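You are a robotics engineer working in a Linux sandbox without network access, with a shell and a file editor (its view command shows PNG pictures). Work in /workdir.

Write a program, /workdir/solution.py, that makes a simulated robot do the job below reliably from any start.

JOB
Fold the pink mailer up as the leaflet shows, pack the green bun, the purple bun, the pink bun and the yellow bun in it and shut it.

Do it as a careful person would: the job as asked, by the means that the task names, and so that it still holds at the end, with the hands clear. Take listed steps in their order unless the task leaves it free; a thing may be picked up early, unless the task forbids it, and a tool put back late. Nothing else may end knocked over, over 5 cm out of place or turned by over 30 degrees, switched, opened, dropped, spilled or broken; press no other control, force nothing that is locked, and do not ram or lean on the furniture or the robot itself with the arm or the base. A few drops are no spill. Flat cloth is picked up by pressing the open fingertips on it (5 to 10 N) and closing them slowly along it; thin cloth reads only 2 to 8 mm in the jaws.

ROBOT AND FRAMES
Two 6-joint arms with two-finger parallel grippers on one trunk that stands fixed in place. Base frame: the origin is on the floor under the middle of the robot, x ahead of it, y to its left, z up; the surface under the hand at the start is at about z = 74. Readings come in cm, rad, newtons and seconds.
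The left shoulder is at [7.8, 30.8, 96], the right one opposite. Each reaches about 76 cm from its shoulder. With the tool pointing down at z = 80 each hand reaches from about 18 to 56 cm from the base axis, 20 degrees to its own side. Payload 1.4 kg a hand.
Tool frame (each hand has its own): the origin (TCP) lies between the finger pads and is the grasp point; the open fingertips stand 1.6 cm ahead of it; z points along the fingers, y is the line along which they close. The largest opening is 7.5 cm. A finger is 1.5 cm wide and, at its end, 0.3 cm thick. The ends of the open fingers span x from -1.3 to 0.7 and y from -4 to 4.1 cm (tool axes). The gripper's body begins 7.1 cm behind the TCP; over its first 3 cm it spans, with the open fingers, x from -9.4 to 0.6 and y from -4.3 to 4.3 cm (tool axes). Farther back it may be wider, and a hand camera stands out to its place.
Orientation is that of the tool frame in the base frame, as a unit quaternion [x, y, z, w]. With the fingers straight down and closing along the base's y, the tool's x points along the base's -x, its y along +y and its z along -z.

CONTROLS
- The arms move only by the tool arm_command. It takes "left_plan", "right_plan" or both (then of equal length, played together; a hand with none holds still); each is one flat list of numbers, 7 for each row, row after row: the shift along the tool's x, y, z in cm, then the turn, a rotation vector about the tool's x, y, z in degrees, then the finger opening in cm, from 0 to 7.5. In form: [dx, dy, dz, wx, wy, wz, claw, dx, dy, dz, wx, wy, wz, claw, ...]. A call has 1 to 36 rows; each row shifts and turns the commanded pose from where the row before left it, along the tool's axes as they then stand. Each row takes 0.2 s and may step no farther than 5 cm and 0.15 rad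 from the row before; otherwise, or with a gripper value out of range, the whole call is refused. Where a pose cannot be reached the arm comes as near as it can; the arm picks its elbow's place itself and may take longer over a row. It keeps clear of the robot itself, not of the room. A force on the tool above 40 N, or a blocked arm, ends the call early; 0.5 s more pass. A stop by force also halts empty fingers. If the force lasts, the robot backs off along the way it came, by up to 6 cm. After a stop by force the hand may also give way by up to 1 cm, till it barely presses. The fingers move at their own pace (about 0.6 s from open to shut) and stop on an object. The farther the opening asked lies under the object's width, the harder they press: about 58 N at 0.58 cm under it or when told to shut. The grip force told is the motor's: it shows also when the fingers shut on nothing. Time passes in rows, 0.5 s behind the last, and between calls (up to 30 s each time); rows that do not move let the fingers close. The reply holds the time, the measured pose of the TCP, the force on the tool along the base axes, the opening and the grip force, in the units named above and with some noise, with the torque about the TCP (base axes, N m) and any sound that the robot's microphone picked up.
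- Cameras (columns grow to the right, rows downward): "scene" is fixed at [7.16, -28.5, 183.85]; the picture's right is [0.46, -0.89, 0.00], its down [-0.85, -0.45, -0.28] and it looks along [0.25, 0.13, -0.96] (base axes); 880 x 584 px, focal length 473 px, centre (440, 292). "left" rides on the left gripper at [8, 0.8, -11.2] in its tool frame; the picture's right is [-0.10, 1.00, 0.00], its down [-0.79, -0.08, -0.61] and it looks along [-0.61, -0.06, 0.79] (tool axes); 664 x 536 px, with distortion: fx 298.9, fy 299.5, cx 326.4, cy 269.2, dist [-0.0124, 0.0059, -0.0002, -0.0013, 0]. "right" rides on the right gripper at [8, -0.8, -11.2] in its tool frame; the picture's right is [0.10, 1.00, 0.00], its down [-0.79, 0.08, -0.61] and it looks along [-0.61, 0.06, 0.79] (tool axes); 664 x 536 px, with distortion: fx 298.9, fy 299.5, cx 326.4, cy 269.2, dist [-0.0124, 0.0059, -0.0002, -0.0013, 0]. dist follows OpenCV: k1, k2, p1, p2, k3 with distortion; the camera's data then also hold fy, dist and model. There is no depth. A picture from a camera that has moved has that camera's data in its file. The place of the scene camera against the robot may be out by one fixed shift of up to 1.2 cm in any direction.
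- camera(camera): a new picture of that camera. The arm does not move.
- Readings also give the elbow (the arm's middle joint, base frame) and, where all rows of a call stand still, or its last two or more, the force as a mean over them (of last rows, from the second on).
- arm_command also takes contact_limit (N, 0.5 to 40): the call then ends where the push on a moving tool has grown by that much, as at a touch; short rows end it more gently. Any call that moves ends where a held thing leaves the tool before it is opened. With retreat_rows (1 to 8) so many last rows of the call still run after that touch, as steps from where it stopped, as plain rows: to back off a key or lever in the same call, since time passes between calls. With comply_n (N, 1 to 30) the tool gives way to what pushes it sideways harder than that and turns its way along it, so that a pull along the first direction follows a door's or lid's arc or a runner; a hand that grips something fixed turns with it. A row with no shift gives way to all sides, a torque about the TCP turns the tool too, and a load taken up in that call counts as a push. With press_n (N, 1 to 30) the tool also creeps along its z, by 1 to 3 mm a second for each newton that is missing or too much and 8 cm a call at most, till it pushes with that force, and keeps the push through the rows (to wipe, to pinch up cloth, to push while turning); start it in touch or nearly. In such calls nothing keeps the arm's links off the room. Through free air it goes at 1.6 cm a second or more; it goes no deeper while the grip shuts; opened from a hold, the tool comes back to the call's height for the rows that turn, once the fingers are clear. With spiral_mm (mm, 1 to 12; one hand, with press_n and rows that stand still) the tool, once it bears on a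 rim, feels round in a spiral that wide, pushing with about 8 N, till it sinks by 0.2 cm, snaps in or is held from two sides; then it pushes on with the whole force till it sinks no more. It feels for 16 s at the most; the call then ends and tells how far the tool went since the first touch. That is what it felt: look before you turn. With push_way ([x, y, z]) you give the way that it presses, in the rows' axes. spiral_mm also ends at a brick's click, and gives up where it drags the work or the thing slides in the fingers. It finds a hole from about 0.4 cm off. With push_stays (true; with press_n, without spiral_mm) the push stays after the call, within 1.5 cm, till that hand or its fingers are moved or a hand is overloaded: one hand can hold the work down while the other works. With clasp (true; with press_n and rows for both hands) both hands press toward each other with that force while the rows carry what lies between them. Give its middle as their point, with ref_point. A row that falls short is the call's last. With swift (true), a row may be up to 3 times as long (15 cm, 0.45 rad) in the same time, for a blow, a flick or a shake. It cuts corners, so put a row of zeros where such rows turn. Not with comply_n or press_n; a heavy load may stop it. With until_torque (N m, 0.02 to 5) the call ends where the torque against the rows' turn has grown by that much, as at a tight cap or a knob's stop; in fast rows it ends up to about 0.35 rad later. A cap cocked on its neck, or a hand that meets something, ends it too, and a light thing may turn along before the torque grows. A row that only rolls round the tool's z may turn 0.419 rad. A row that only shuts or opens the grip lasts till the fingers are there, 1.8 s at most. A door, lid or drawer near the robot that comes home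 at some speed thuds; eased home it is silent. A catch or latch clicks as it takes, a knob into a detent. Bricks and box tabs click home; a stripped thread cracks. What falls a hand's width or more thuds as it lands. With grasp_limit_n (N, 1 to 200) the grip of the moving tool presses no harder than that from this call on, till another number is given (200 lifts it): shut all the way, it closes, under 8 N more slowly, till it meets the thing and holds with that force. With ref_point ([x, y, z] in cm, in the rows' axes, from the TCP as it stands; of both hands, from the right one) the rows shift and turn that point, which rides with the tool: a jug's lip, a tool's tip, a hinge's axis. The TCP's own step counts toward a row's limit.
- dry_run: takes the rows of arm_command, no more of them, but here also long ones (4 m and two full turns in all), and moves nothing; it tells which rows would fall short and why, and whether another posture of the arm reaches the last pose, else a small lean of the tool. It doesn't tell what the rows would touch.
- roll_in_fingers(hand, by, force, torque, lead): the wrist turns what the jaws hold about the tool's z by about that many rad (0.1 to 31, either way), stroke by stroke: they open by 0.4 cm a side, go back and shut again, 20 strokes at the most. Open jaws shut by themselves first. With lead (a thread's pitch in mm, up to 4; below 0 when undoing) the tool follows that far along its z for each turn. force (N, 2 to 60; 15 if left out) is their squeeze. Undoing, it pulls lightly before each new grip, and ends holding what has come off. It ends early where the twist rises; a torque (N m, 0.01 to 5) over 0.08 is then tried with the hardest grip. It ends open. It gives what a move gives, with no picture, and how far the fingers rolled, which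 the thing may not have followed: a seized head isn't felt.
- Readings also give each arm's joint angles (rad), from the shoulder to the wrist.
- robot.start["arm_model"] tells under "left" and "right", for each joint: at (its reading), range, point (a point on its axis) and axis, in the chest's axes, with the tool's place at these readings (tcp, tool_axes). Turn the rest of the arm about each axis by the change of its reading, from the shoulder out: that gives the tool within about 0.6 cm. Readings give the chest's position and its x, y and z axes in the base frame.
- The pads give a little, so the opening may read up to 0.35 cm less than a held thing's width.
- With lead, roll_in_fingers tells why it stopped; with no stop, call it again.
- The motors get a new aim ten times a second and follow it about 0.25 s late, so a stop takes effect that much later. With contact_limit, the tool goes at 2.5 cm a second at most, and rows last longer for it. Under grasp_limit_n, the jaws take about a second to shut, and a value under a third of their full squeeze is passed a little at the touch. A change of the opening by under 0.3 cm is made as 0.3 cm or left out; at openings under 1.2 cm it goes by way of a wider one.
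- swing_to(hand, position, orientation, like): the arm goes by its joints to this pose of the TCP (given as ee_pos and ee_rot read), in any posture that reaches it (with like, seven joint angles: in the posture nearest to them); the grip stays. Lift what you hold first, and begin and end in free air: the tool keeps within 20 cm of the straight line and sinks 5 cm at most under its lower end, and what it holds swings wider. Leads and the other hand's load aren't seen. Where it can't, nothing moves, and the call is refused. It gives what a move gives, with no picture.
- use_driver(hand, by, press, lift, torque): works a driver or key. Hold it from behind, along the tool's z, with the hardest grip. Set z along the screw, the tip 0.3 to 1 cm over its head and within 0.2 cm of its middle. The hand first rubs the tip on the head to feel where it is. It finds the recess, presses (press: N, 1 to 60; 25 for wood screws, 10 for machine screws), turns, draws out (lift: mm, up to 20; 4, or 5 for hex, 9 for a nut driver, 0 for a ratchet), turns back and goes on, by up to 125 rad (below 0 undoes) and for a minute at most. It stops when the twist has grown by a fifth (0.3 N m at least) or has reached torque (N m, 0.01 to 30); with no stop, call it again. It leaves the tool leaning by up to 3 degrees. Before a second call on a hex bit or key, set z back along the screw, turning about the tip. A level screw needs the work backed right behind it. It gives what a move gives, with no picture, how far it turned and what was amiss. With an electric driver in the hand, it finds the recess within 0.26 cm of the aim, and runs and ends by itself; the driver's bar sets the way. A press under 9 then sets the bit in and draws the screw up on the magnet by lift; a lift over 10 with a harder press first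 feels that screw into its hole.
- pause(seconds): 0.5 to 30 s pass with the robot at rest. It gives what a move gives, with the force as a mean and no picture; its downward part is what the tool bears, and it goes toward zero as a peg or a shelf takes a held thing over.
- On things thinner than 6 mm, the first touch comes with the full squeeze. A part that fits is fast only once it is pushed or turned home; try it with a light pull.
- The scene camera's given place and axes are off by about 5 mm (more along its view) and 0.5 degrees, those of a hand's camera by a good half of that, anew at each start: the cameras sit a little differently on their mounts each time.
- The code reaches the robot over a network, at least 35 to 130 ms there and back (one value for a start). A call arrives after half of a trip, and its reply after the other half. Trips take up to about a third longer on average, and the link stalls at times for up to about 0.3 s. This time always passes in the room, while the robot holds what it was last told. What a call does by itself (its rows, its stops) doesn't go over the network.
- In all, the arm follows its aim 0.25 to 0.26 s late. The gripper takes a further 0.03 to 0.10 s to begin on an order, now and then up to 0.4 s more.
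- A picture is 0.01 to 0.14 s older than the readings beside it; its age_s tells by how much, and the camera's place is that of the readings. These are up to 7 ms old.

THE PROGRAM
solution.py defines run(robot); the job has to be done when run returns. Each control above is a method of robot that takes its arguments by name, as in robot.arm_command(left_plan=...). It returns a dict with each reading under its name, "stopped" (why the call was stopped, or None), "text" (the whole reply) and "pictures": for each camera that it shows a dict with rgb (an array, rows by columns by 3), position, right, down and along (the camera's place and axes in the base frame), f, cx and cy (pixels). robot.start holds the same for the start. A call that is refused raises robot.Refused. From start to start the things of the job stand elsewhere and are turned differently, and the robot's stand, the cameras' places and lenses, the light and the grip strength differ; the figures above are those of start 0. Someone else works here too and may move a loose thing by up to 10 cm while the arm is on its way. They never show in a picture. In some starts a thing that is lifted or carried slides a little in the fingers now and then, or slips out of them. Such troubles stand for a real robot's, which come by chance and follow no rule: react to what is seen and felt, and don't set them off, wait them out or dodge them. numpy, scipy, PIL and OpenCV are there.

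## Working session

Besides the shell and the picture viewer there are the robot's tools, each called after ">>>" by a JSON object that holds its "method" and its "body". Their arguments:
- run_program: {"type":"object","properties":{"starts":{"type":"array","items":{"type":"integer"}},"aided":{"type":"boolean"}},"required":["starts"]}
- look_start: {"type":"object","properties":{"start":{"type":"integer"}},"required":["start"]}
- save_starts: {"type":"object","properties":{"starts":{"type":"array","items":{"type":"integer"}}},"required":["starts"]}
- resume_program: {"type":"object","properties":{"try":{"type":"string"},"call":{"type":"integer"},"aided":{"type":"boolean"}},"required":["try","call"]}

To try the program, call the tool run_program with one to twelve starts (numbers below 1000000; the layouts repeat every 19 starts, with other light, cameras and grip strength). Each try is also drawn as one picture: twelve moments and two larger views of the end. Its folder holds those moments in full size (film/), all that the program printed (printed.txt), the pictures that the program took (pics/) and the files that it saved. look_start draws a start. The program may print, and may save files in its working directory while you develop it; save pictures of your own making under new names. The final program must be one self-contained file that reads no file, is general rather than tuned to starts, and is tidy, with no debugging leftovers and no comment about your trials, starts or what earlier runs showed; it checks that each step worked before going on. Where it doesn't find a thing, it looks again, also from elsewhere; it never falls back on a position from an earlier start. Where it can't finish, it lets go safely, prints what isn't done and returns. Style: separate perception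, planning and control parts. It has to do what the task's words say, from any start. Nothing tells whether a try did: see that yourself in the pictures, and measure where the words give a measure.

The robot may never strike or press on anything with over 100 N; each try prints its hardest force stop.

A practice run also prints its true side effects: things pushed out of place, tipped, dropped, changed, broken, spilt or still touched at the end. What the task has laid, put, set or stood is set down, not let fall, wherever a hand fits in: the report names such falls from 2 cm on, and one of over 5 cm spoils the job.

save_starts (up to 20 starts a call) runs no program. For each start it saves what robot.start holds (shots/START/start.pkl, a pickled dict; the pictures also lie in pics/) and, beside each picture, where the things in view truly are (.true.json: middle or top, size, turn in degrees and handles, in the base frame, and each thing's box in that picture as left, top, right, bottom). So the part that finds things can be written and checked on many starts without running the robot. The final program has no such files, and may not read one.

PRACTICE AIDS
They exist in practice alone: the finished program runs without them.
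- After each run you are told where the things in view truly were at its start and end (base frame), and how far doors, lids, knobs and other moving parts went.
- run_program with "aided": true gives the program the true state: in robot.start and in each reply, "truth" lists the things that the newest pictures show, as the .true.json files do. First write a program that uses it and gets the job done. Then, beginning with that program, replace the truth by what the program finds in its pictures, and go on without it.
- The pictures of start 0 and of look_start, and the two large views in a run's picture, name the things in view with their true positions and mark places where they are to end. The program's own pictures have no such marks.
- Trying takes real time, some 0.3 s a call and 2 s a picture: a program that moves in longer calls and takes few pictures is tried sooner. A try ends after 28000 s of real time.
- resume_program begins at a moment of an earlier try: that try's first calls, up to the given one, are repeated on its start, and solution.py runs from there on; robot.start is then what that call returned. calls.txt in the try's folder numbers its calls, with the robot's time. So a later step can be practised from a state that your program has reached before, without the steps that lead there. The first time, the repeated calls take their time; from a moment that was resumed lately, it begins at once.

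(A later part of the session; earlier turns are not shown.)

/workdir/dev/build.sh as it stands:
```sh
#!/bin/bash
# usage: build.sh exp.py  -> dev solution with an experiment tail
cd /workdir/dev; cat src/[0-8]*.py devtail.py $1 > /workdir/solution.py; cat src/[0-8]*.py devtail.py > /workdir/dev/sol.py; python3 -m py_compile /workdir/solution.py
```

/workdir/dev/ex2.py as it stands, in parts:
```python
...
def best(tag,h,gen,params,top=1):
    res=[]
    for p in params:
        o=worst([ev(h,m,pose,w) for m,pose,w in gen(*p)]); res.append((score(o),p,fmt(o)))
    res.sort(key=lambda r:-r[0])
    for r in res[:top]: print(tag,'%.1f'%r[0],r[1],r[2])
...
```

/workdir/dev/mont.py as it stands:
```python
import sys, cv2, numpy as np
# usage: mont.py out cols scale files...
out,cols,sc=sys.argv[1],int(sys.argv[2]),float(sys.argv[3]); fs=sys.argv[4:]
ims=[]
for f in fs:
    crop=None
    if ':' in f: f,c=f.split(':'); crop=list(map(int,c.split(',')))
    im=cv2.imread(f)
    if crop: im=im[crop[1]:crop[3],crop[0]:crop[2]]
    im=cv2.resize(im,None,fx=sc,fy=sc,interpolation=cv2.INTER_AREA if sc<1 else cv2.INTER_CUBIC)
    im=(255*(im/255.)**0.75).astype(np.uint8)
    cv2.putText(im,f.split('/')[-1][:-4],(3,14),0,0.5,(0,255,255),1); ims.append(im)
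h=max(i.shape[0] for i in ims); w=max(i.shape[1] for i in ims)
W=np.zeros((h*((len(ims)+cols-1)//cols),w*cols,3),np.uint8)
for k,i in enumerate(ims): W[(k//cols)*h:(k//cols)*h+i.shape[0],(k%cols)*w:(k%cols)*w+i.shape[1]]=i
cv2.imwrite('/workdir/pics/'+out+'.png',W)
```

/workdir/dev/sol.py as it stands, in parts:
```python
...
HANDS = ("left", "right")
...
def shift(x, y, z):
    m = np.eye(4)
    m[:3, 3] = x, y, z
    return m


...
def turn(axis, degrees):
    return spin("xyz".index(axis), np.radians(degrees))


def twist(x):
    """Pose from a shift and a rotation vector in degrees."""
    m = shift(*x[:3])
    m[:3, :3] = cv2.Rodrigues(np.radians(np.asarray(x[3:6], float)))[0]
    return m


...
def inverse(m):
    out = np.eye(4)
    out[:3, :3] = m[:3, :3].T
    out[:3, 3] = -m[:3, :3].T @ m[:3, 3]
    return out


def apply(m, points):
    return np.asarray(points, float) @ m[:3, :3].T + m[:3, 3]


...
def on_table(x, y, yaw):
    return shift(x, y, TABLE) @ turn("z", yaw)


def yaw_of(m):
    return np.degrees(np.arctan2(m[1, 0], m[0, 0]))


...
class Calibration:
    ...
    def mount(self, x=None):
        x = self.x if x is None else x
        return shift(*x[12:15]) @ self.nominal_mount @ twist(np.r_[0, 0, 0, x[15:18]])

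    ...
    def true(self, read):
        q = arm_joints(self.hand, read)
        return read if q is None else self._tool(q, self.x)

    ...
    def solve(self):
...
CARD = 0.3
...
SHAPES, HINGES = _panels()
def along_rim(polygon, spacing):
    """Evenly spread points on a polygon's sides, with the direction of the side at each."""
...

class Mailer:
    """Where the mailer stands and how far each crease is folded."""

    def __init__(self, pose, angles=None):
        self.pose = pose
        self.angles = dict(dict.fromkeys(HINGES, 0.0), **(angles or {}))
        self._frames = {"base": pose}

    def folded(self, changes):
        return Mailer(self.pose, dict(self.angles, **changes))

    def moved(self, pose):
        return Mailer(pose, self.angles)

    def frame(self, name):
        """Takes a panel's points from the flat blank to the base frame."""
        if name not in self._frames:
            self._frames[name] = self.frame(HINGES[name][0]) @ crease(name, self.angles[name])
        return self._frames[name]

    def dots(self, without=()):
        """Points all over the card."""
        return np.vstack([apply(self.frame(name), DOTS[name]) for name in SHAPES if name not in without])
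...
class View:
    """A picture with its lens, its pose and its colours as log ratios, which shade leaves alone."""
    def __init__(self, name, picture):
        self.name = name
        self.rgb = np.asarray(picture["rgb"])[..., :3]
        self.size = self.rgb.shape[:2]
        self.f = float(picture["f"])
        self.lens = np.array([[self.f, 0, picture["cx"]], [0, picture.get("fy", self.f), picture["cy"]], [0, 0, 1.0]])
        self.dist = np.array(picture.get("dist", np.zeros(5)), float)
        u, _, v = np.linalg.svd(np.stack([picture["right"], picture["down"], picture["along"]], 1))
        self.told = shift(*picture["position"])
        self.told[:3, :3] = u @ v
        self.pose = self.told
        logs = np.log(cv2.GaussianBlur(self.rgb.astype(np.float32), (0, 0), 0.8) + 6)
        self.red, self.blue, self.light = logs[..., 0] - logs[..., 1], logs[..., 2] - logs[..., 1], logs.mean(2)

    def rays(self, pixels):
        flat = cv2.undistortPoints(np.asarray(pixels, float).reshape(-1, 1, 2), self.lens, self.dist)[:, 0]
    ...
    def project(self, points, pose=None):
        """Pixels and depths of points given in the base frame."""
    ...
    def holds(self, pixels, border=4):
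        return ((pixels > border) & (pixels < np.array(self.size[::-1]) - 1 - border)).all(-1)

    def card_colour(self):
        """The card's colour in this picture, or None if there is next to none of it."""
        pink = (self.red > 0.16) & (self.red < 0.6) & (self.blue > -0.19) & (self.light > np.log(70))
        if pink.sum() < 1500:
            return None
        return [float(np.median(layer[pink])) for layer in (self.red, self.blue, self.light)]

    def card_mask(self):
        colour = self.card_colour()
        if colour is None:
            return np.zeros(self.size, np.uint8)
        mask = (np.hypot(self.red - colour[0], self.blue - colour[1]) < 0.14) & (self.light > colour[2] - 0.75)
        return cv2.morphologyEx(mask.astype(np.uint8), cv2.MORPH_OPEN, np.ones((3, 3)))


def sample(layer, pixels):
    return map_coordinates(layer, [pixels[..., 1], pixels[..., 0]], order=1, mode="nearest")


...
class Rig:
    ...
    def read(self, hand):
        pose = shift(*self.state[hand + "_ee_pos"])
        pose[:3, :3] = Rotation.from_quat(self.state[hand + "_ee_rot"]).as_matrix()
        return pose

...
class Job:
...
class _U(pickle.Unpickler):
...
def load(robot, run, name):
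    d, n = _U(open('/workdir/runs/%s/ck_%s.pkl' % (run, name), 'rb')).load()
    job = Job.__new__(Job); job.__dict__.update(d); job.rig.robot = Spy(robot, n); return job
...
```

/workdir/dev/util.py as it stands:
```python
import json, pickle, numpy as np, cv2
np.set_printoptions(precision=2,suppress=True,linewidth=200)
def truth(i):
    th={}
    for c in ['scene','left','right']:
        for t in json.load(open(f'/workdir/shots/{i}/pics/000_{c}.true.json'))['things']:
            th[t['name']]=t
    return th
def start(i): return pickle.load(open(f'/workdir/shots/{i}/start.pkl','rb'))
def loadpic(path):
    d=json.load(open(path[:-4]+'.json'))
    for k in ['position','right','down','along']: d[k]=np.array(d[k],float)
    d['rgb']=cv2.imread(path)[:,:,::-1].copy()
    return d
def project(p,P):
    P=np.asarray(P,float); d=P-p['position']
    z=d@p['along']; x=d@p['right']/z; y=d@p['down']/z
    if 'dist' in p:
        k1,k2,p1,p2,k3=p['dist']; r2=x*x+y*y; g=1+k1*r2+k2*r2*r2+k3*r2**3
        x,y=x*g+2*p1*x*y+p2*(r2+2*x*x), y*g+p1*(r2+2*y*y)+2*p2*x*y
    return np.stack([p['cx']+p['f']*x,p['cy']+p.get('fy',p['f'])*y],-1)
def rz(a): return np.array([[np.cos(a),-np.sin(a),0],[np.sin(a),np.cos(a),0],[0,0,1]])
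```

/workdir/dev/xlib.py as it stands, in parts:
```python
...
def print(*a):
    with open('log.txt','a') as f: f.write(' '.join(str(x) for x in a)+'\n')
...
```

View /workdir/pics/leaflet.png

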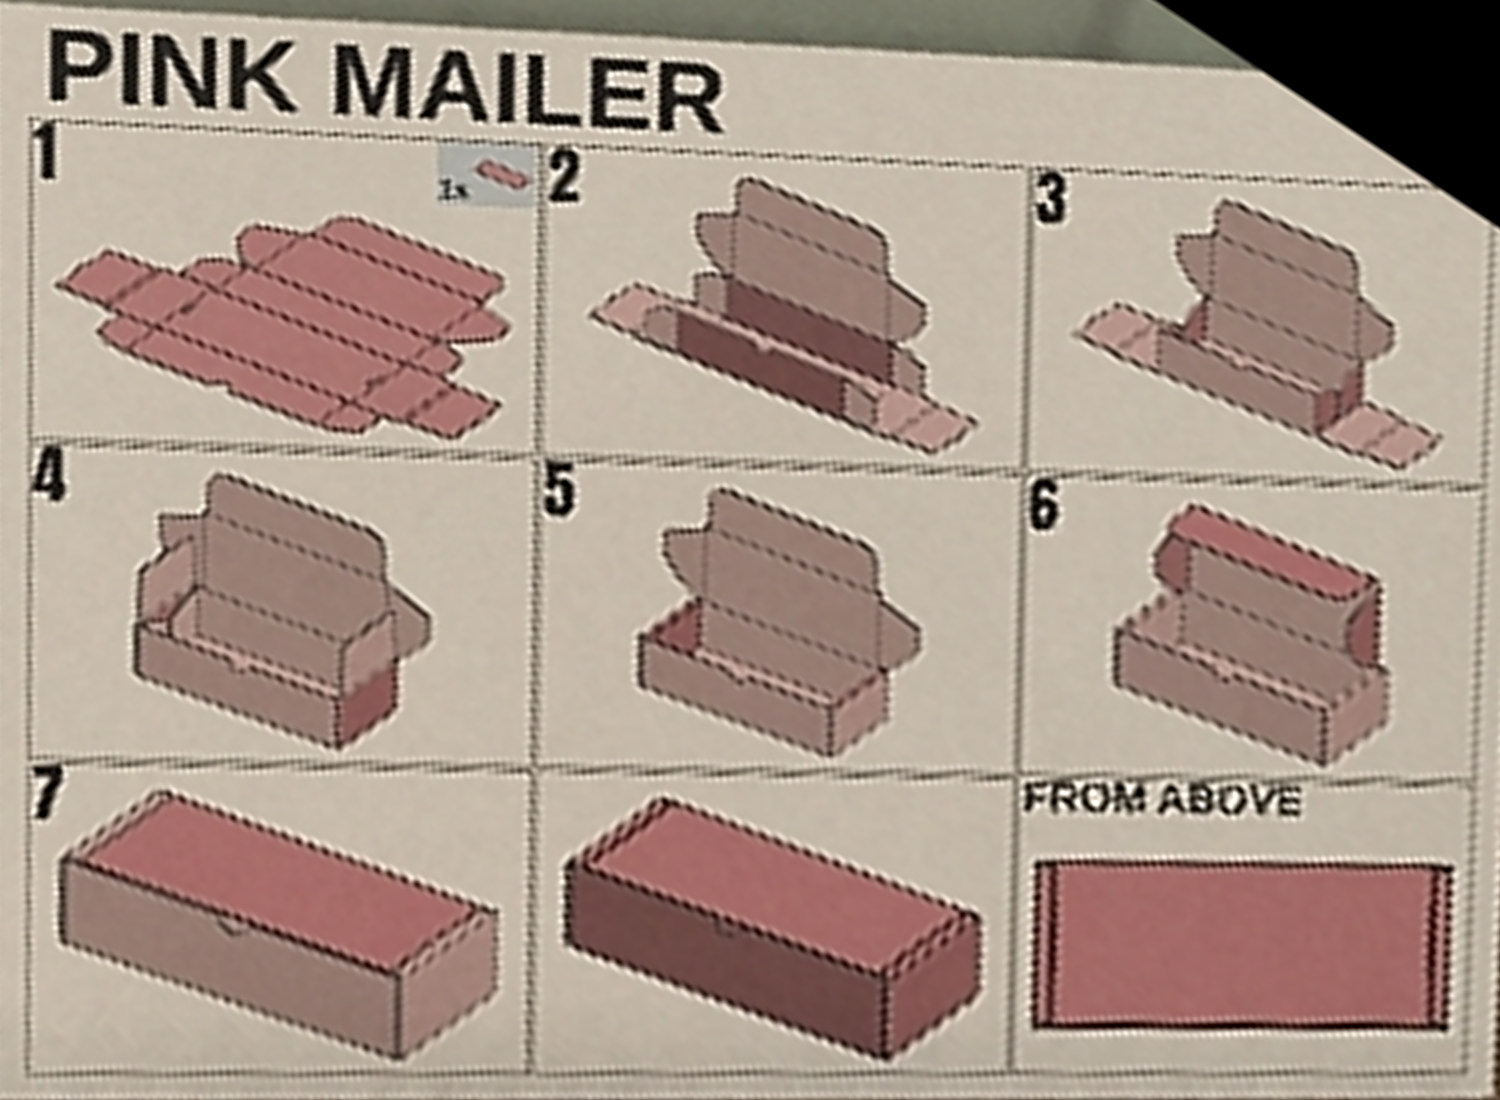

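```bash
cd /workdir; python3 dev/mont.py m 2 1.0 runs/026_start13/pics/054_right.png runs/026_start13/pics/101_scene.png:200,50,800,500 runs/028_start13/pics/062_right.png runs/026_start13/pics/029_right.png
```

```text
(no output)
```

View /workdir/pics/m.png

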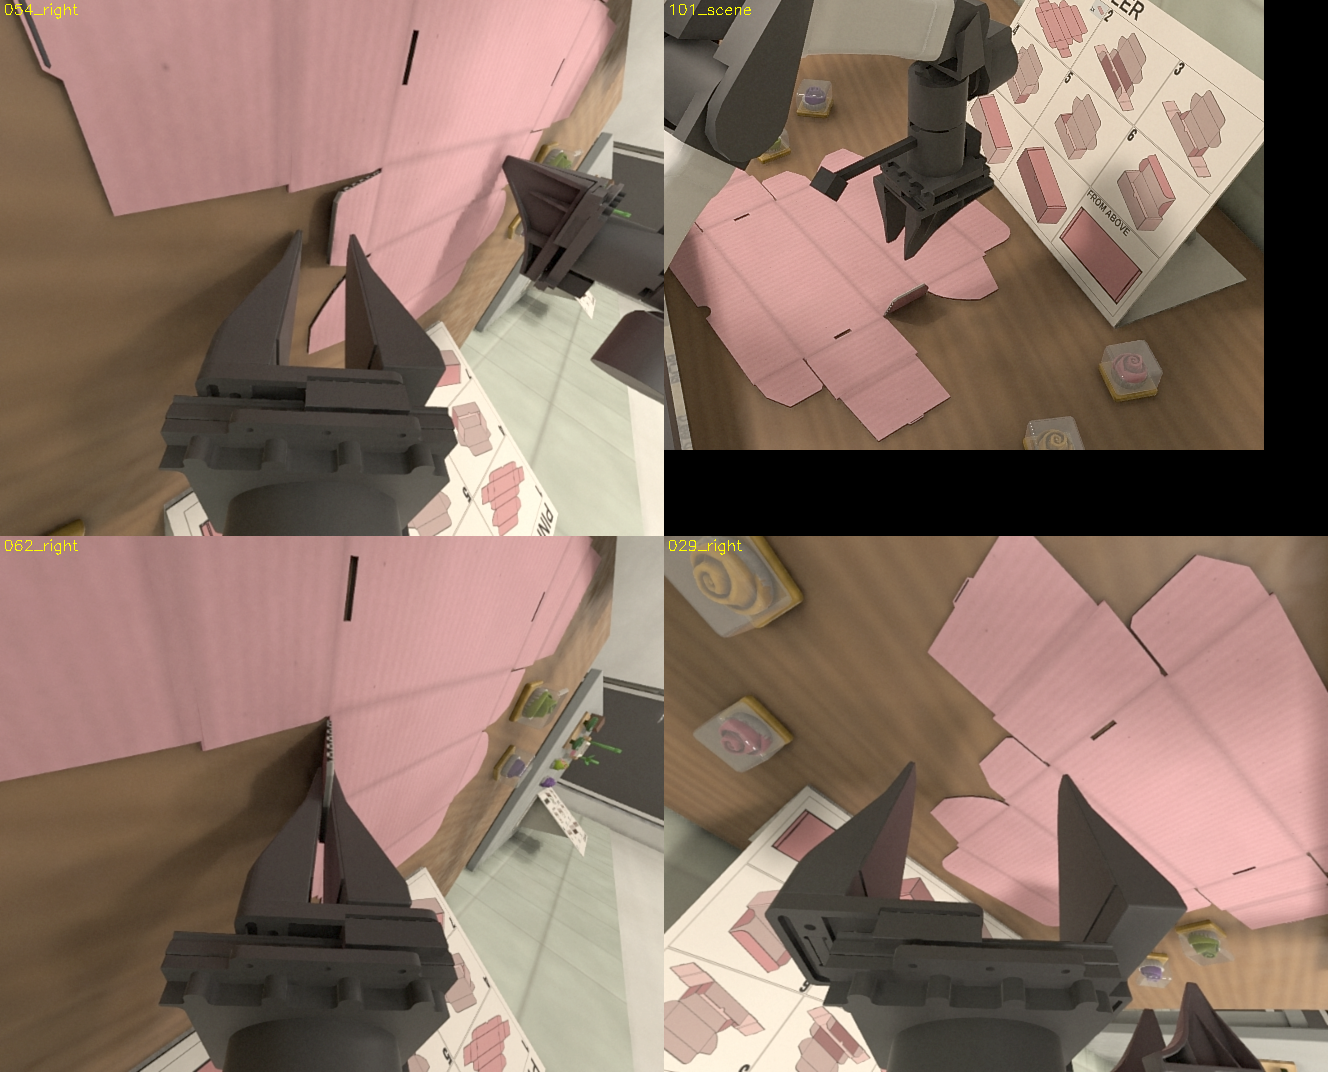

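```bash
cd /workdir/dev; python3 -c "
from util import *
t=truth(0); print(list(t)); print(t['pink mailer']); print(t['green bun']); print(t['pink mailer lid'] if 'pink mailer lid' in t else '')
for i in range(19):
    t=truth(i); m=t['pink mailer']; s=start(i)
    print(i,'box',m['centre'][:2],(m['yaw']+180)%180-90,'|',' '.join('%s(%.0f,%.0f,%d)'%(k[:2],*t[k]['centre'][:2],t[k]['yaw']) for k in ('green bun','purple bun','pink bun','yellow bun') if k in t),'cam',np.round(s['pictures']['scene']['position']), s['pictures']['scene']['rgb'].shape[:2], round(s['pictures']['scene']['f']))
"
```

```text
['pink mailer', 'green bun', 'pink mailer inside', 'purple bun', 'pink bun', 'yellow bun', 'pink mailer right back ear', 'pink mailer right outer wall', 'pink mailer right wall top', 'pink mailer right inner wall', 'pink mailer right lid wing', 'pink mailer right front ear', 'pink mailer back wall', 'pink mailer lid', 'pink mailer front wall', 'pink mailer tuck flap']
{'name': 'pink mailer', 'centre': [30.4, -4.3, 74.1], 'size': [25.6, 10.3, 0.3], 'yaw': -99.0, 'tilt': 0, 'foot_top_z': [74.0, 74.3], 'box': [341, 11, 623, 194]}
{'name': 'green bun', 'centre': [45.7, 16.3, 76.0], 'size': [4.8, 4.8, 4.0], 'yaw': -110.0, 'tilt': 0, 'foot_top_z': [74.0, 78.0], 'box': [554, 235, 626, 287]}
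{'name': 'pink mailer lid', 'centre': [46.7, -6.9, 74.1], 'moves': 'turns', 'axis': [-0.16, -0.99, 0.0], 'pivot': [41.7, -6.1, 74.1], 'now': -0.0, 'shut_open': [90.0, 0.0], 'box': [316, 199, 511, 295]}
0 box [30.4, -4.3] -9.0 | gr(46,16,-110) pu(47,32,-146) pi(49,-38,-120) ye(25,-44,-108) cam [  7. -28. 184.] (584, 880) 473
1 box [39.0, -9.2] 11.0 | gr(60,18,-3) pu(34,32,-121) pi(68,-42,-83) ye(28,-41,-16) cam [ 31. -76. 157.] (584, 880) 779
2 box [31.2, -12.6] -12.0 | gr(58,16,72) pu(42,17,-47) pi(40,-38,109) ye(45,-58,-37) cam [-15. -23. 212.] (584, 880) 802
3 box [30.4, -7.5] -30.0 | gr(53,20,129) pu(36,23,64) pi(50,-45,-136) ye(31,-48,164) cam [  8.  64. 188.] (584, 880) 802
4 box [24.9, 6.2] -14.0 | gr(32,38,86) pu(45,27,-23) pi(28,-24,-25) ye(25,-43,-44) cam [ 16.  74. 140.] (584, 880) 743
5 box [39.1, -12.3] 14.0 | gr(47,13,-119) pu(62,20,-139) pi(34,-45,13) ye(45,-49,125) cam [ 28.  63. 137.] (584, 880) 802
6 box [31.1, 8.2] -28.0 | gr(52,30,124) pu(25,33,43) pi(47,-27,-28) ye(27,-26,-78) cam [ 19.  -3. 178.] (584, 880) 486
7 box [38.2, -9.4] -22.0 | gr(56,30,94) pu(60,17,-8) pi(66,-34,95) ye(53,-44,170) cam [ 18.  56. 158.] (584, 880) 658
8 box [36.2, -21.6] -2.0 | gr(55,15,-12) pu(34,20,-31) pi(42,-54,-140) ye(66,-39,55) cam [-35. 140. 225.] (584, 880) 802
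9 box [34.2, 0.5] -18.0 | gr(32,31,59) pu(58,24,-121) pi(48,-28,-37) ye(39,-46,-74) cam [ 11.  58. 148.] (584, 880) 582
10 box [41.0, 1.7] -16.0 | gr(76,28,62) pu(50,37,-148) pi(64,-38,-14) ye(58,-25,-115) cam [ 27.  59. 159.] (584, 880) 582
11 box [27.1, -10.7] 4.0 | gr(19,20,-177) pu(35,18,63) pi(57,-37,-2) ye(33,-43,50) cam [ 11. -25. 172.] (584, 880) 502
12 box [29.2, -5.6] 27.0 | gr(29,19,-106) pu(32,27,81) pi(50,-30,-56) ye(33,-42,104) cam [-37. 137. 231.] (584, 880) 802
13 box [31.5, 1.4] 16.0 | gr(35,26,-165) pu(44,35,-28) pi(62,-26,-8) ye(50,-32,-12) cam [ 22. -65. 142.] (584, 880) 787
14 box [38.9, -10.8] -15.0 | gr(55,18,-72) pu(67,16,28) pi(56,-38,-170) ye(45,-38,-177) cam [ 15.  22. 175.] (584, 880) 802
15 box [28.3, -6.1] 13.0 | gr(27,33,-146) pu(50,18,141) pi(19,-45,-56) ye(52,-30,-165) cam [ 22.  66. 145.] (584, 880) 578
16 box [36.0, 8.3] 17.0 | gr(36,40,33) pu(53,38,-112) pi(51,-31,21) ye(29,-26,-26) cam [ 27.  77. 137.] (584, 880) 683
17 box [38.4, 9.4] -24.0 | gr(26,40,109) pu(40,39,129) pi(24,-23,172) ye(40,-30,-14) cam [-23. 101. 208.] (584, 880) 802
18 box [36.3, 8.7] 8.0 | gr(41,48,105) pu(51,37,-26) pi(55,-26,-106) ye(44,-42,-21) cam [-52. 104. 194.] (584, 880) 802
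```

View /workdir/pics/scenes_4.png

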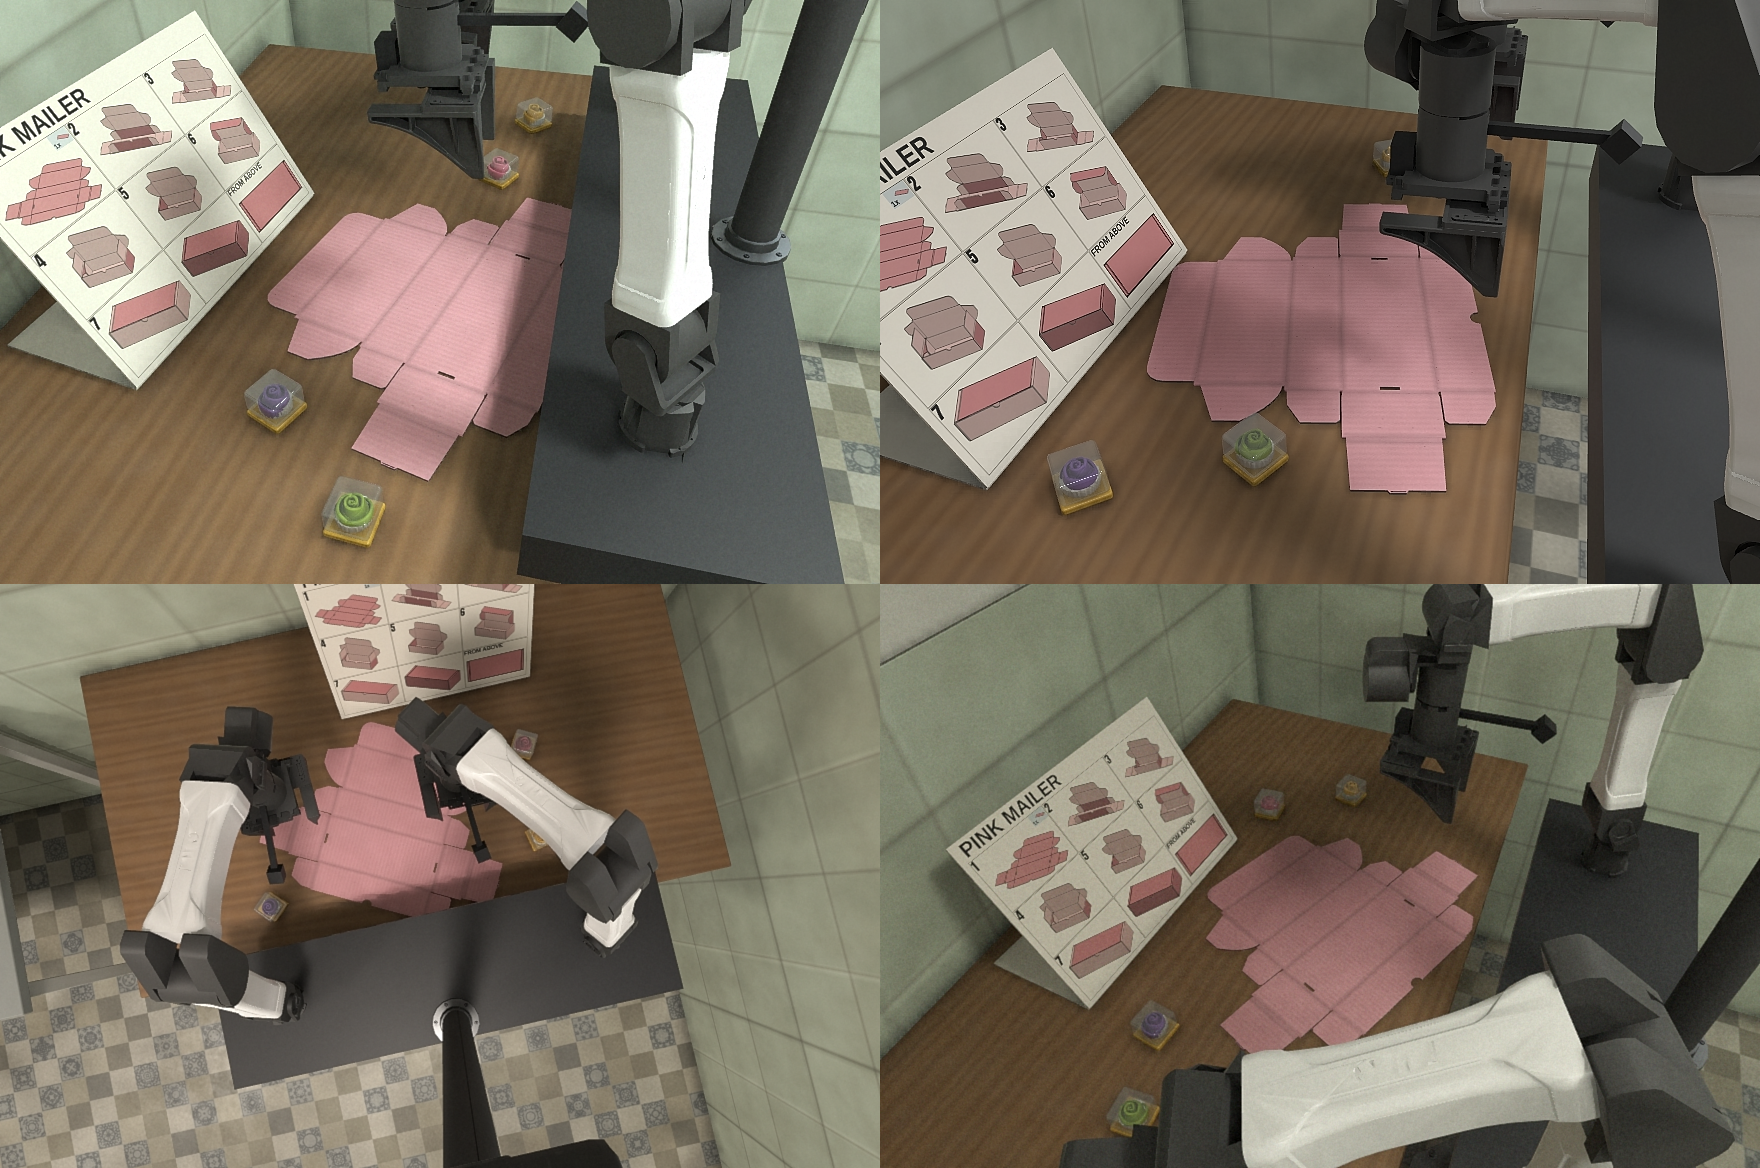

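```bash
cd /workdir/dev; python3 - <<'E'
import re
p='src/30_vision.py'; s=open(p).read()
s=s.replace('''        self.red, self.blue, self.light = logs[..., 0] - logs[..., 1], logs[..., 2] - logs[..., 1], logs.mean(2)
''','''        self.red, self.blue, self.light = logs[..., 0] - logs[..., 1], logs[..., 2] - logs[..., 1], logs.mean(2)
        self.read = self.pink = self.wood = self.dull = None
''')
s=s.replace('''    def card_mask(self):''','''    def classify(self, card):
        """Mark card, table top and the dull grey of the robot, given the card's colour."""
        red, blue, light = self.red - card[0], self.blue - card[1], self.light - card[2]
        pink = np.exp(-(np.maximum(np.maximum(-red, red - 0.15), 0) / 0.13) ** 4 - (blue / 0.17) ** 4)
        self.pink = (pink * np.clip((light + 1.2) / 0.3, 0, 1)).astype(np.float32)
        self.wood = ((blue < -0.22) & (red > -0.25)).astype(np.float32)
        self.dull = ((red < -0.15) & (blue > -0.22) & (light < -0.45)).astype(np.float32)

    def card_mask(self):''')
open(p,'w').write(s)
E
cat > src/32_track.py <<'E'
def _rims():
    """Points on the rims of all panels: panel, point, outward way, the panel beyond it or -1 at a cut edge."""
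    names, rows = list(SHAPES), []
    for index, polygon in enumerate(SHAPES.values()):
        turning = np.sign(cv2.contourArea(polygon.astype(np.float32), oriented=True))
        for point, way in zip(*along_rim(polygon, 0.6)):
            out = turning * np.array([way[1], -way[0]])
            beyond = [i for i, name in enumerate(names) if i != index and
                      cv2.pointPolygonTest(SHAPES[name].astype(np.float32), tuple(point + 0.08 * out), False) > 0]
            rows.append((index, *point, *out, beyond[0] if beyond else -1))
    rows = np.array(rows)
    return rows[:, 0].astype(int), rows[:, 1:3], rows[:, 3:5], rows[:, 5].astype(int)


RIM_PANEL, RIM_POINT, RIM_OUT, RIM_BEYOND = _rims()
FACES = [ConvexHull(polygon).equations for polygon in SHAPES.values()]


class Outline:
    """The edges of the modelled mailer that a camera should see, and how they look in its picture."""

    def __init__(self, view, mailer, only=None):
        self.view = view
        frames, eye = mailer.frames(), view.pose[:3, 3]
        eyes = np.einsum("kji,kj->ki", frames[:, :3, :3], eye - frames[:, :3, 3])
        above = eyes[:, 2] > CARD / 2
        cut = RIM_BEYOND < 0
        toward = eyes[RIM_PANEL] - np.c_[RIM_POINT, np.full(len(cut), CARD / 2)]
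        side_shows = cut & (np.einsum("ij,ij->i", toward[:, :2], RIM_OUT) > 0.3 * np.linalg.norm(toward, axis=1))
        wanted = np.ones(len(cut), bool) if only is None else np.isin(RIM_PANEL, [list(SHAPES).index(n) for n in only])
        near = np.flatnonzero(wanted & (cut | (above[RIM_PANEL] != above[RIM_BEYOND])))
        far = np.flatnonzero(wanted & side_shows)
        rim, is_far = np.r_[near, far], np.r_[np.zeros(len(near), bool), np.ones(len(far), bool)]
        self.panel = RIM_PANEL[rim]
        up = np.where(above[self.panel] != is_far, 1.0, -1.0)
        self.flat = np.c_[RIM_POINT[rim], CARD / 2 * (1 + up)]
        out = np.c_[RIM_OUT[rim], np.zeros(len(rim))]
        points = self.points(frames)
        self.pixels, depth = view.project(points)
        way = view.project(self.points(frames, np.cross(out, (0, 0, 0.05))))[0] - self.pixels
        self.length = np.minimum(np.linalg.norm(way, axis=1) / 0.05 * depth / view.f, 1.0)
        self.normal = way[:, ::-1] * (1, -1) / (np.linalg.norm(way, axis=1)[:, None] + 1e-9)
        darker = np.where(side_shows[rim, None], np.outer(-up, (0, 0, 1)), out)
        darker = view.project(self.points(frames, 0.05 * darker))[0] - self.pixels
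        self.normal *= np.sign(np.einsum("ij,ij->i", darker, self.normal))[:, None]
        self.scale = view.f / np.maximum(depth, 1)
        keep = view.holds(self.pixels, 6) & (depth > 4) & (self.length > 0.25) & ~self._hidden(frames, eyes, points)
        on_card = self._crossings(frames, eyes, points + 0.15 * up[:, None] * frames[self.panel, :3, 2])[0]
        keep &= ~is_far | on_card.any(0)
        for name in ("panel", "flat", "pixels", "normal", "length", "scale"):
            setattr(self, name, getattr(self, name)[keep])

    def points(self, frames, offset=0.0):
        return np.einsum("nij,nj->ni", frames[self.panel, :3, :3], self.flat + offset) + frames[self.panel, :3, 3]

    def _crossings(self, frames, eyes, points):
        """For each panel and point: does the line of sight meet the panel, and how far before the point."""
        meets, before = [], []
        for frame, eye, face in zip(frames, eyes, FACES):
            way = apply(inverse(frame), points) - eye
            share = (CARD / 2 - eye[2]) / np.where(np.abs(way[:, 2]) < 1e-6, 1e-6, way[:, 2])
            hit = eye[:2] + way[:, :2] * share[:, None]
            meets.append(((hit @ face[:, :2].T + face[:, 2]).max(1) < 0) & (share > 0))
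            before.append((1 - share) * np.linalg.norm(way, axis=1))
        return np.array(meets) & (np.arange(len(frames))[:, None] != self.panel), np.array(before)

    def _hidden(self, frames, eyes, points):
        meets, before = self._crossings(frames, eyes, points)
        return (meets & (before > 0.35)).any(0)

    def strengths(self, reach):
        """Offsets along each edge's normal (pixels), and how much each looks like the card's border."""
        steps = np.arange(-reach - 3, reach + 8.1, 1.0)
        pixels = self.pixels[:, None] + steps[:, None] * self.normal[:, None]
        light, pink, dull = (sample(layer, pixels) for layer in (self.view.light, self.view.pink, self.view.dull))

        def at(layer, offset):
            return layer[:, 3 + offset:layer.shape[1] - 8 + offset]

        fall = at(light, -1) - at(light, 1)
        change = np.maximum(fall, -0.5 * fall) + 0.12 * (at(pink, -1) - at(pink, 1))
        change = np.where(self.view.holds(at(pixels, 0), 2), change, 0)
        padded = np.pad(change, ((0, 0), (1, 1)), mode="edge")
        peak = (change >= padded[:, :-2]) & (change >= padded[:, 2:])
        bend = np.minimum(padded[:, :-2] - 2 * change + padded[:, 2:], -1e-6)
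        offsets = at(steps[None], 0) + np.clip(0.5 * (padded[:, :-2] - padded[:, 2:]) / bend, -0.5, 0.5)
        robot = np.minimum(at(dull, 4), at(dull, 8))
        return offsets, peak * np.clip((change - 0.04) / 0.16, 0, 1) * at(pink, -3) * (1 - robot)

    def covered(self):
        """Edge points before which there is neither card nor table."""
        inside = self.pixels - 3 * self.normal
        return sample(self.view.pink, inside) + sample(self.view.wood, inside) < 0.3

    def support(self, slack=0.12):
        """How well the picture bears out each edge point, from 0 to 1."""
        spread = np.hypot(0.9, slack * self.scale)[:, None]
        offsets, strength = self.strengths(int(2.5 * spread.max(initial=1)) + 1)
        return (strength * np.exp(-0.5 * (offsets / spread) ** 2)).max(1, initial=0)


def silhouette_score(views, mailer):
    """Card less table inside the mailer's silhouette, in square cm."""
    score = 0.0
    corners = [apply(mailer.frame(name), np.c_[polygon, np.full(len(polygon), CARD / 2)]) for name, polygon in SHAPES.items()]
    for view in views:
        pixels, depth = view.project(np.vstack(corners))
        mask = np.zeros(view.votes.shape, np.uint8)
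        for polygon in np.split(np.round((pixels - 1.5) * 4).astype(np.int32), np.cumsum([len(c) for c in corners[:-1]])):
            cv2.fillPoly(mask, [polygon], 1, shift=4)
        score += float((view.votes * mask).sum()) * (4 * np.linalg.norm(view.pose[:3, 3] - view.centre) / view.f) ** 2
    return score


def search_mailer(views, mailer):
    """The place on the table, within a hand's width or two, at which the silhouette fits best."""
    for view in views:
        view.votes = cv2.resize(view.pink - view.wood, None, fx=0.25, fy=0.25, interpolation=cv2.INTER_AREA)
        view.centre = mailer.pose[:3, 3]
    for step in (6, 4, 3, 2, 1.2, 0.7, 0.4):
        tried = [mailer.moved(mailer.pose @ shift(step * i, step * j, 0) @ turn("z", 2.5 * step * k))
                 for i in (0, -1, 1) for j in (0, -1, 1) for k in (0, -1, 1)]
        mailer = max(tried, key=lambda m: silhouette_score(views, m))
    return mailer


def scan_crease(views, mailer, name, angles):
    """The angle of one crease that the pictures bear out best, and the length of edge (cm) that speaks for it."""
    carried = [n for n in SHAPES if name in lineage(n)]
    scores = []
    for angle in angles:
        outlines = [Outline(view, mailer.folded({name: angle}), carried) for view in views]
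        scores.append(sum(0.6 * ((o.support(0.18) - 0.3) * o.length)[~o.covered()].sum() for o in outlines))
    return float(angles[int(np.argmax(scores))]), max(scores)


class Fit:
    """The mailer's model pulled onto the edges in some pictures.

    Unknowns: the mailer's place on the table, its creases, and a small error of each camera's pose.
    """
    CAMERA_SPREAD = np.array([0.12, 0.12, 0.12, 0.3, 0.3, 0.3])

    def __init__(self, views, mailer, spreads, place_spread=(0.7, 0.7, 2.0), reaches=(0.9, 0.6, 0.35, 0.2, 0.12, 0.1)):
        self.views, self.first, self.names = views, mailer, list(spreads)
        self.told = [view.pose for view in views]
        spread = np.concatenate([place_spread, list(spreads.values())] + [self.CAMERA_SPREAD] * len(views))
        x = np.zeros(len(spread))
        for reach in reaches:
            slope, miss = self._linearise(x, spread, reach)
            normal = slope.T @ slope + np.eye(len(x))
            x = x + spread * np.linalg.solve(normal, slope.T @ miss - x / spread)
        self.mailer, cameras = self._model(x)
        doubt = spread * np.sqrt(np.diag(np.linalg.inv(normal)))
        self.place_doubt, self.doubt = doubt[:3], dict(zip(self.names, doubt[3:]))
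        self.camera_errors = x[3 + len(self.names):].reshape(-1, 6)
        support, panels = [], []
        for view, camera, told in zip(views, cameras, self.told):
            view.pose = camera
            outline = Outline(view, self.mailer)
            support.append(outline.support()[~outline.covered()])
            panels.append(outline.panel[~outline.covered()])
            view.pose = told
        self.cameras, self.support, self.panels = cameras, np.concatenate(support), np.concatenate(panels)

    def share(self, names=SHAPES):
        """The share of these panels' visible edges that was found, and the length of those edges (cm)."""
        chosen = self.support[np.isin(self.panels, [list(SHAPES).index(n) for n in names])]
        return (float(chosen.mean()) if len(chosen) else 0.0), 0.6 * len(chosen)

    def _model(self, x):
        angles = {name: self.first.angles[name] + change for name, change in zip(self.names, x[3:])}
        mailer = self.first.folded(angles).moved(self.first.pose @ shift(x[0], x[1], 0) @ turn("z", x[2]))
        return mailer, [told @ twist(e) for told, e in zip(self.told, x[3 + len(self.names):].reshape(-1, 6))]

    def _linearise(self, x, spread, reach):
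        mailer, cameras = self._model(x)
        nudged = [self._model(x + 0.01 * spread * e) for e in np.eye(len(x))]
        nudged = [(m.frames(), c) for m, c in nudged]
        slopes, misses = [], []
        for i, view in enumerate(self.views):
            view.pose = cameras[i]
            outline = Outline(view, mailer)
            view.pose = self.told[i]
            width = np.hypot(1.0, reach * outline.scale)[:, None]
            offsets, strength = outline.strengths(int(min(2.5 * width.max(initial=1), 45)) + 1)
            weights = strength * np.exp(-0.5 * (offsets / width) ** 2)
            total = weights.sum(1) + 1e-9
            miss = (weights * offsets).sum(1) / total
            scatter = (weights * (offsets - miss[:, None]) ** 2).sum(1) / total
            trust = np.sqrt(outline.length * total / (total + 0.3) / (1 + (0.08 * outline.scale) ** 2 + 2 * scatter)) / 1.5
            moved = np.array([view.project(outline.points(frames), c[i])[0] - outline.pixels for frames, c in nudged])
            slopes.append(np.einsum("knj,nj->nk", moved, outline.normal) / 0.01 * trust[:, None])
            misses.append(miss * trust)
        return np.vstack(slopes), np.concatenate(misses)


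E
python3 - <<'E'
p='src/20_mailer.py'; s=open(p).read()
s=s.replace('''    def dots(self''','''    def frames(self):
        return np.array([self.frame(name) for name in SHAPES])

    def dots(self''')
s=s.replace('''class Mailer:''','''def lineage(name):
    """A panel and all those by which it hangs on the base."""
    return [name] + (lineage(HINGES[name][0]) if name in HINGES else [])


class Mailer:''')
open(p,'w').write(s)
E
cat > vis.py <<'E'
import sys; sys.path.insert(0,'/workdir/dev')
from sol import *
from util import loadpic
def draw(view,m,pose=None,up=1):
    old=view.pose
    if pose is not None: view.pose=pose
    o=Outline(view,m); s=o.support(); c=o.covered(); view.pose=old
    im=cv2.resize(view.rgb[...,::-1].copy(),None,fx=up,fy=up,interpolation=cv2.INTER_CUBIC)
    for p,n,ss,cc in zip(o.pixels,o.normal,s,c):
        col=(160,160,160) if cc else (0,200,0) if ss>0.5 else (255,0,0) if ss>0.2 else (0,0,255)
        cv2.circle(im,tuple(np.round(((p+0.5)*up-0.5)*16).astype(int)),20,col,-1,cv2.LINE_AA,4)
    return im
def hview(job,path):
    name=path.split('_')[-1][:-4]; v=View(name,loadpic(path))
    if name in HANDS:
        cal=job.rig.cal[name]; v.read=v.told@inverse(cal.nominal_mount); v.pose=cal.true(v.read)@cal.mount()
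    return v
def offline(run,name):
    d,n=sys.modules['sol']._U(open('/workdir/runs/%s/ck_%s.pkl'%(run,name),'rb')).load(); job=Job.__new__(Job); job.__dict__.update(d); return job
def tile(ims,cols,path='/workdir/pics/m.png'):
    h=max(i.shape[0] for i in ims); w=max(i.shape[1] for i in ims); rows=(len(ims)+cols-1)//cols
    out=np.zeros((rows*h,cols*w,3),np.uint8)
    for k,i in enumerate(ims): out[k//cols*h:k//cols*h+i.shape[0],k%cols*w:k%cols*w+i.shape[1]]=i
    cv2.imwrite(path,out)
def pose3(p): return '%.2f %.2f %.1f'%(p[0,3],p[1,3],yaw_of(p))
E
./build.sh e9.py; cat > /tmp/t1.py <<'E'
import sys; sys.path.insert(0,'/workdir/dev')
from vis import *
job=offline('012_start13','cal'); ims=[]
for path,a in (('026_start13/pics/054_right.png',12.9),('026_start13/pics/101_scene.png',65.4),('028_start13/pics/062_right.png',48),('026_start13/pics/029_right.png',0)):
    v=hview(job,'/workdir/runs/'+path); v.classify(v.card_colour())
    m=Mailer(job.box@twist((0.6,-0.5,0,0,0,2)))
    t0=time.time(); m2=search_mailer([v],Mailer(job.box@twist((6,-7,0,0,0,12)))); t1=time.time()
    f=Fit([v],m,{'front':2,'back':2}); t2=time.time()
    an,sc=scan_crease([v],f.mailer,'right back ear',np.arange(0,140,4.)); t3=time.time()
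    f=Fit([v],f.mailer.folded({'right back ear':an}),{'right back ear':5},reaches=(0.3,0.15,0.1))
    print(path,pose3(job.box),'|',pose3(m2.pose),'|',pose3(f.mailer.pose),f.place_doubt,'ear',a,an,round(sc,1),round(f.mailer.angles['right back ear'],1),f.doubt,f.share(),f.camera_errors,np.diff([t0,t1,t2,t3]))
    ims.append(draw(v,f.mailer,f.cameras[0]))
tile(ims,2)
E
python3 /tmp/t1.py
```

```text
026_start13/pics/054_right.png 31.00 2.50 16.0 | 30.80 2.71 17.0 | 31.08 2.49 16.0 [0.18 0.13 0.32] ear 12.9 12.0 4.7 12.7 {'right back ear': np.float64(1.040000895781554)} (0.8048827048436102, 136.2) [[ 0.    0.   -0.   -0.01 -0.06 -0.06]] [0.07 0.05 0.06]
026_start13/pics/101_scene.png 31.00 2.50 16.0 | 31.21 2.96 15.7 | 31.40 2.77 16.3 [0.33 0.23 0.29] ear 65.4 60.0 2.6 62.5 {'right back ear': np.float64(1.150324776775013)} (0.8546826191619451, 173.4) [[ 0.   -0.03 -0.03  0.19  0.07 -0.06]] [0.07 0.05 0.05]
028_start13/pics/062_right.png 31.00 2.50 16.0 | 29.13 3.50 20.7 | 30.98 2.64 16.2 [0.17 0.15 0.32] ear 48 48.0 1.1 47.0 {'right back ear': np.float64(1.4750440105292693)} (0.8327132402982763, 114.6) [[-0.01 -0.    0.    0.02 -0.01  0.02]] [0.07 0.05 0.06]
026_start13/pics/029_right.png 31.00 2.50 16.0 | 30.82 2.18 17.2 | 31.02 2.50 16.1 [0.18 0.13 0.3 ] ear 0 0.0 8.6 0.3 {'right back ear': np.float64(2.036259657008333)} (0.888698905518042, 169.79999999999998) [[ 0.   -0.03  0.03 -0.03  0.02  0.03]] [0.06 0.05 0.06]
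```

View /workdir/pics/m.png

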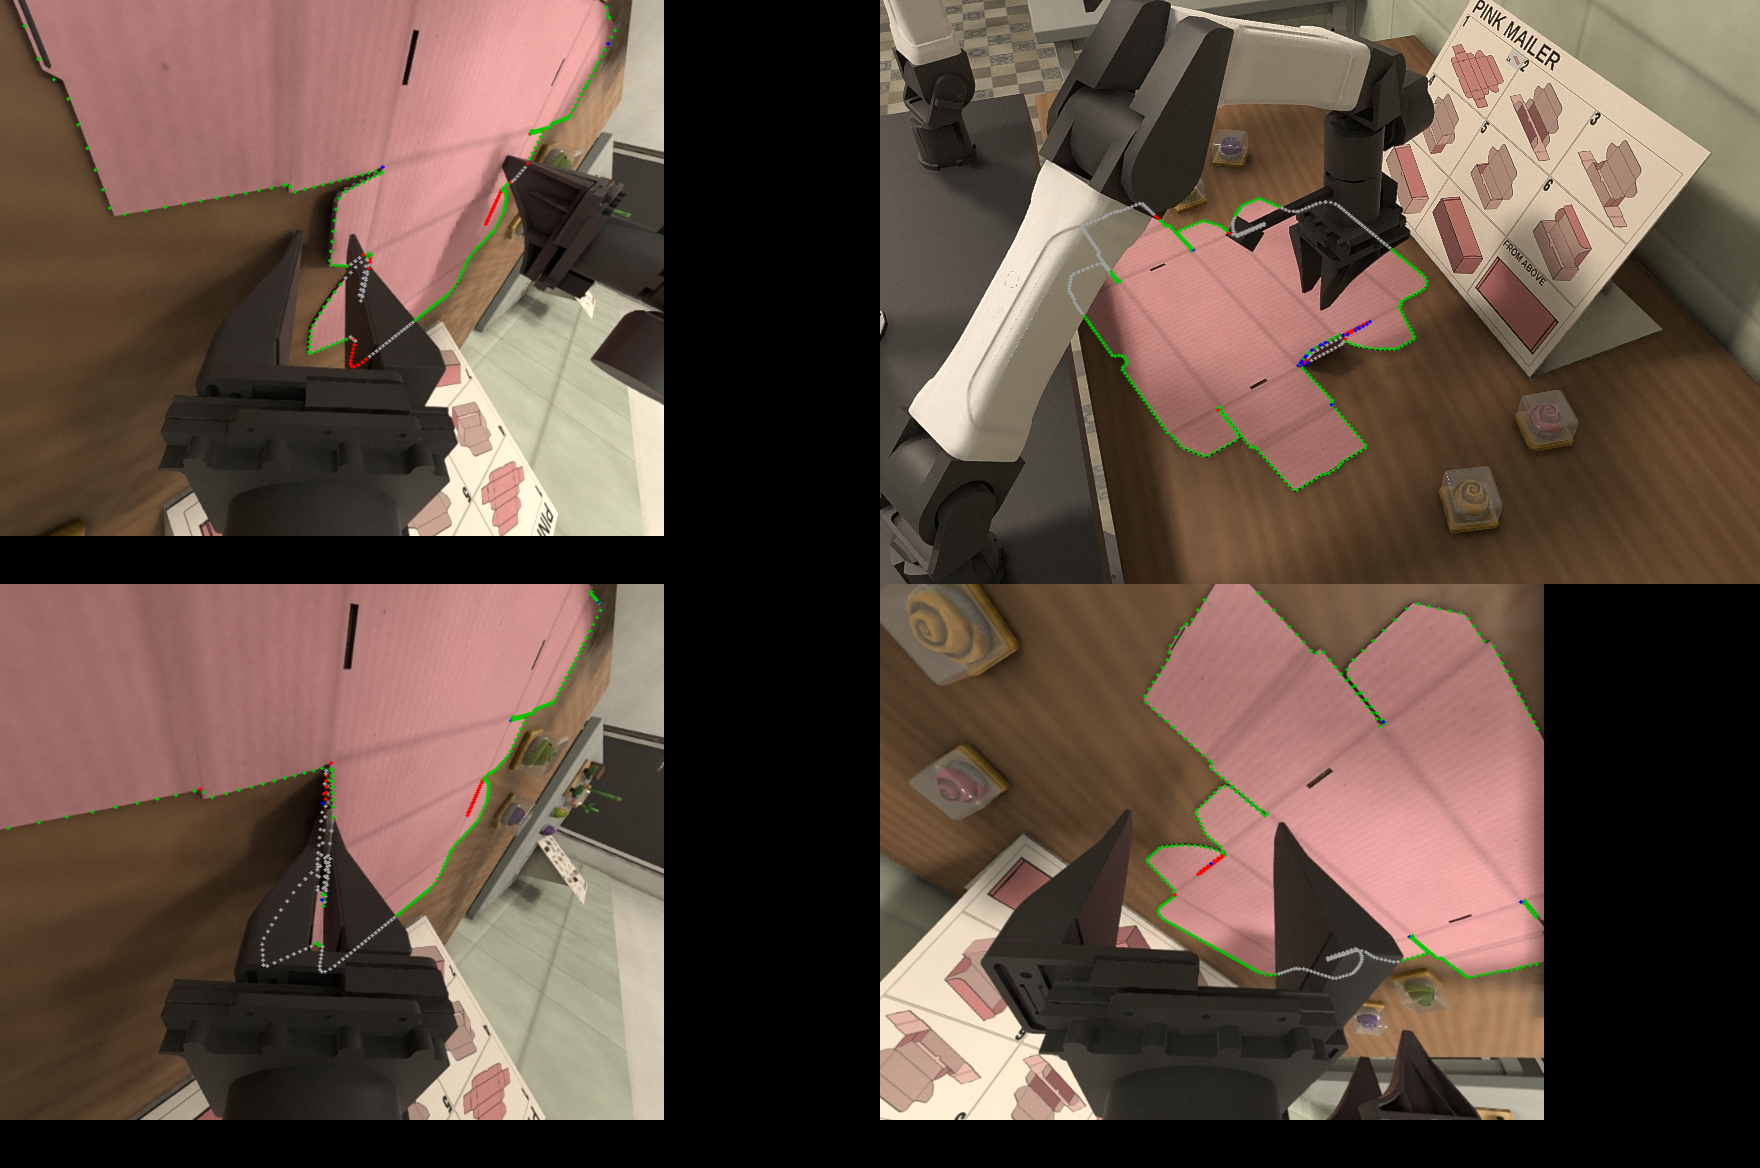

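```bash
cd /workdir/dev; sed -i 's/point + 0.08 \* out/point + 0.14 * out/' src/32_track.py; cat > /tmp/t2.py <<'E'
import sys; sys.path.insert(0,'/workdir/dev')
from vis import *
from util import start
for i,px in ((7,np.array([(1090,1008),(1237,839),(1146,698),(947,848)])-(880,584)),(0,np.array([(430,178),(586,231),(645,116),(453,55)]))):
    v=View('scene',start(i)['pictures']['scene'])
    def corners(x):
        F=on_table(*x[:3])@turn('y',x[3]); return apply(F,[(0,x[4]/2,0),(0,-x[4]/2,0),(0,-x[4]/2,x[5]),(0,x[4]/2,x[5])])
    r=least_squares(lambda x:(v.project(corners(x))[0]-px).ravel(),[65,0,0,20,45,30]); print(i,r.x,r.fun)
E
python3 /tmp/t2.py; cd ..; python3 dev/mont.py m 5 0.42 $(for i in $(seq 0 18); do echo shots/$i/pics/000_scene.png; done)
```

```text
7 [69.63 -3.27 -4.6  30.28 41.98 30.37] [ 0.05 -0.62  0.09  0.56  0.02 -0.52 -0.12  0.55]
0 [ 64.74 -17.59   6.55  28.63  42.14  30.84] [ 0.17 -0.34 -0.05  0.36  0.03 -0.29 -0.12  0.26]
```

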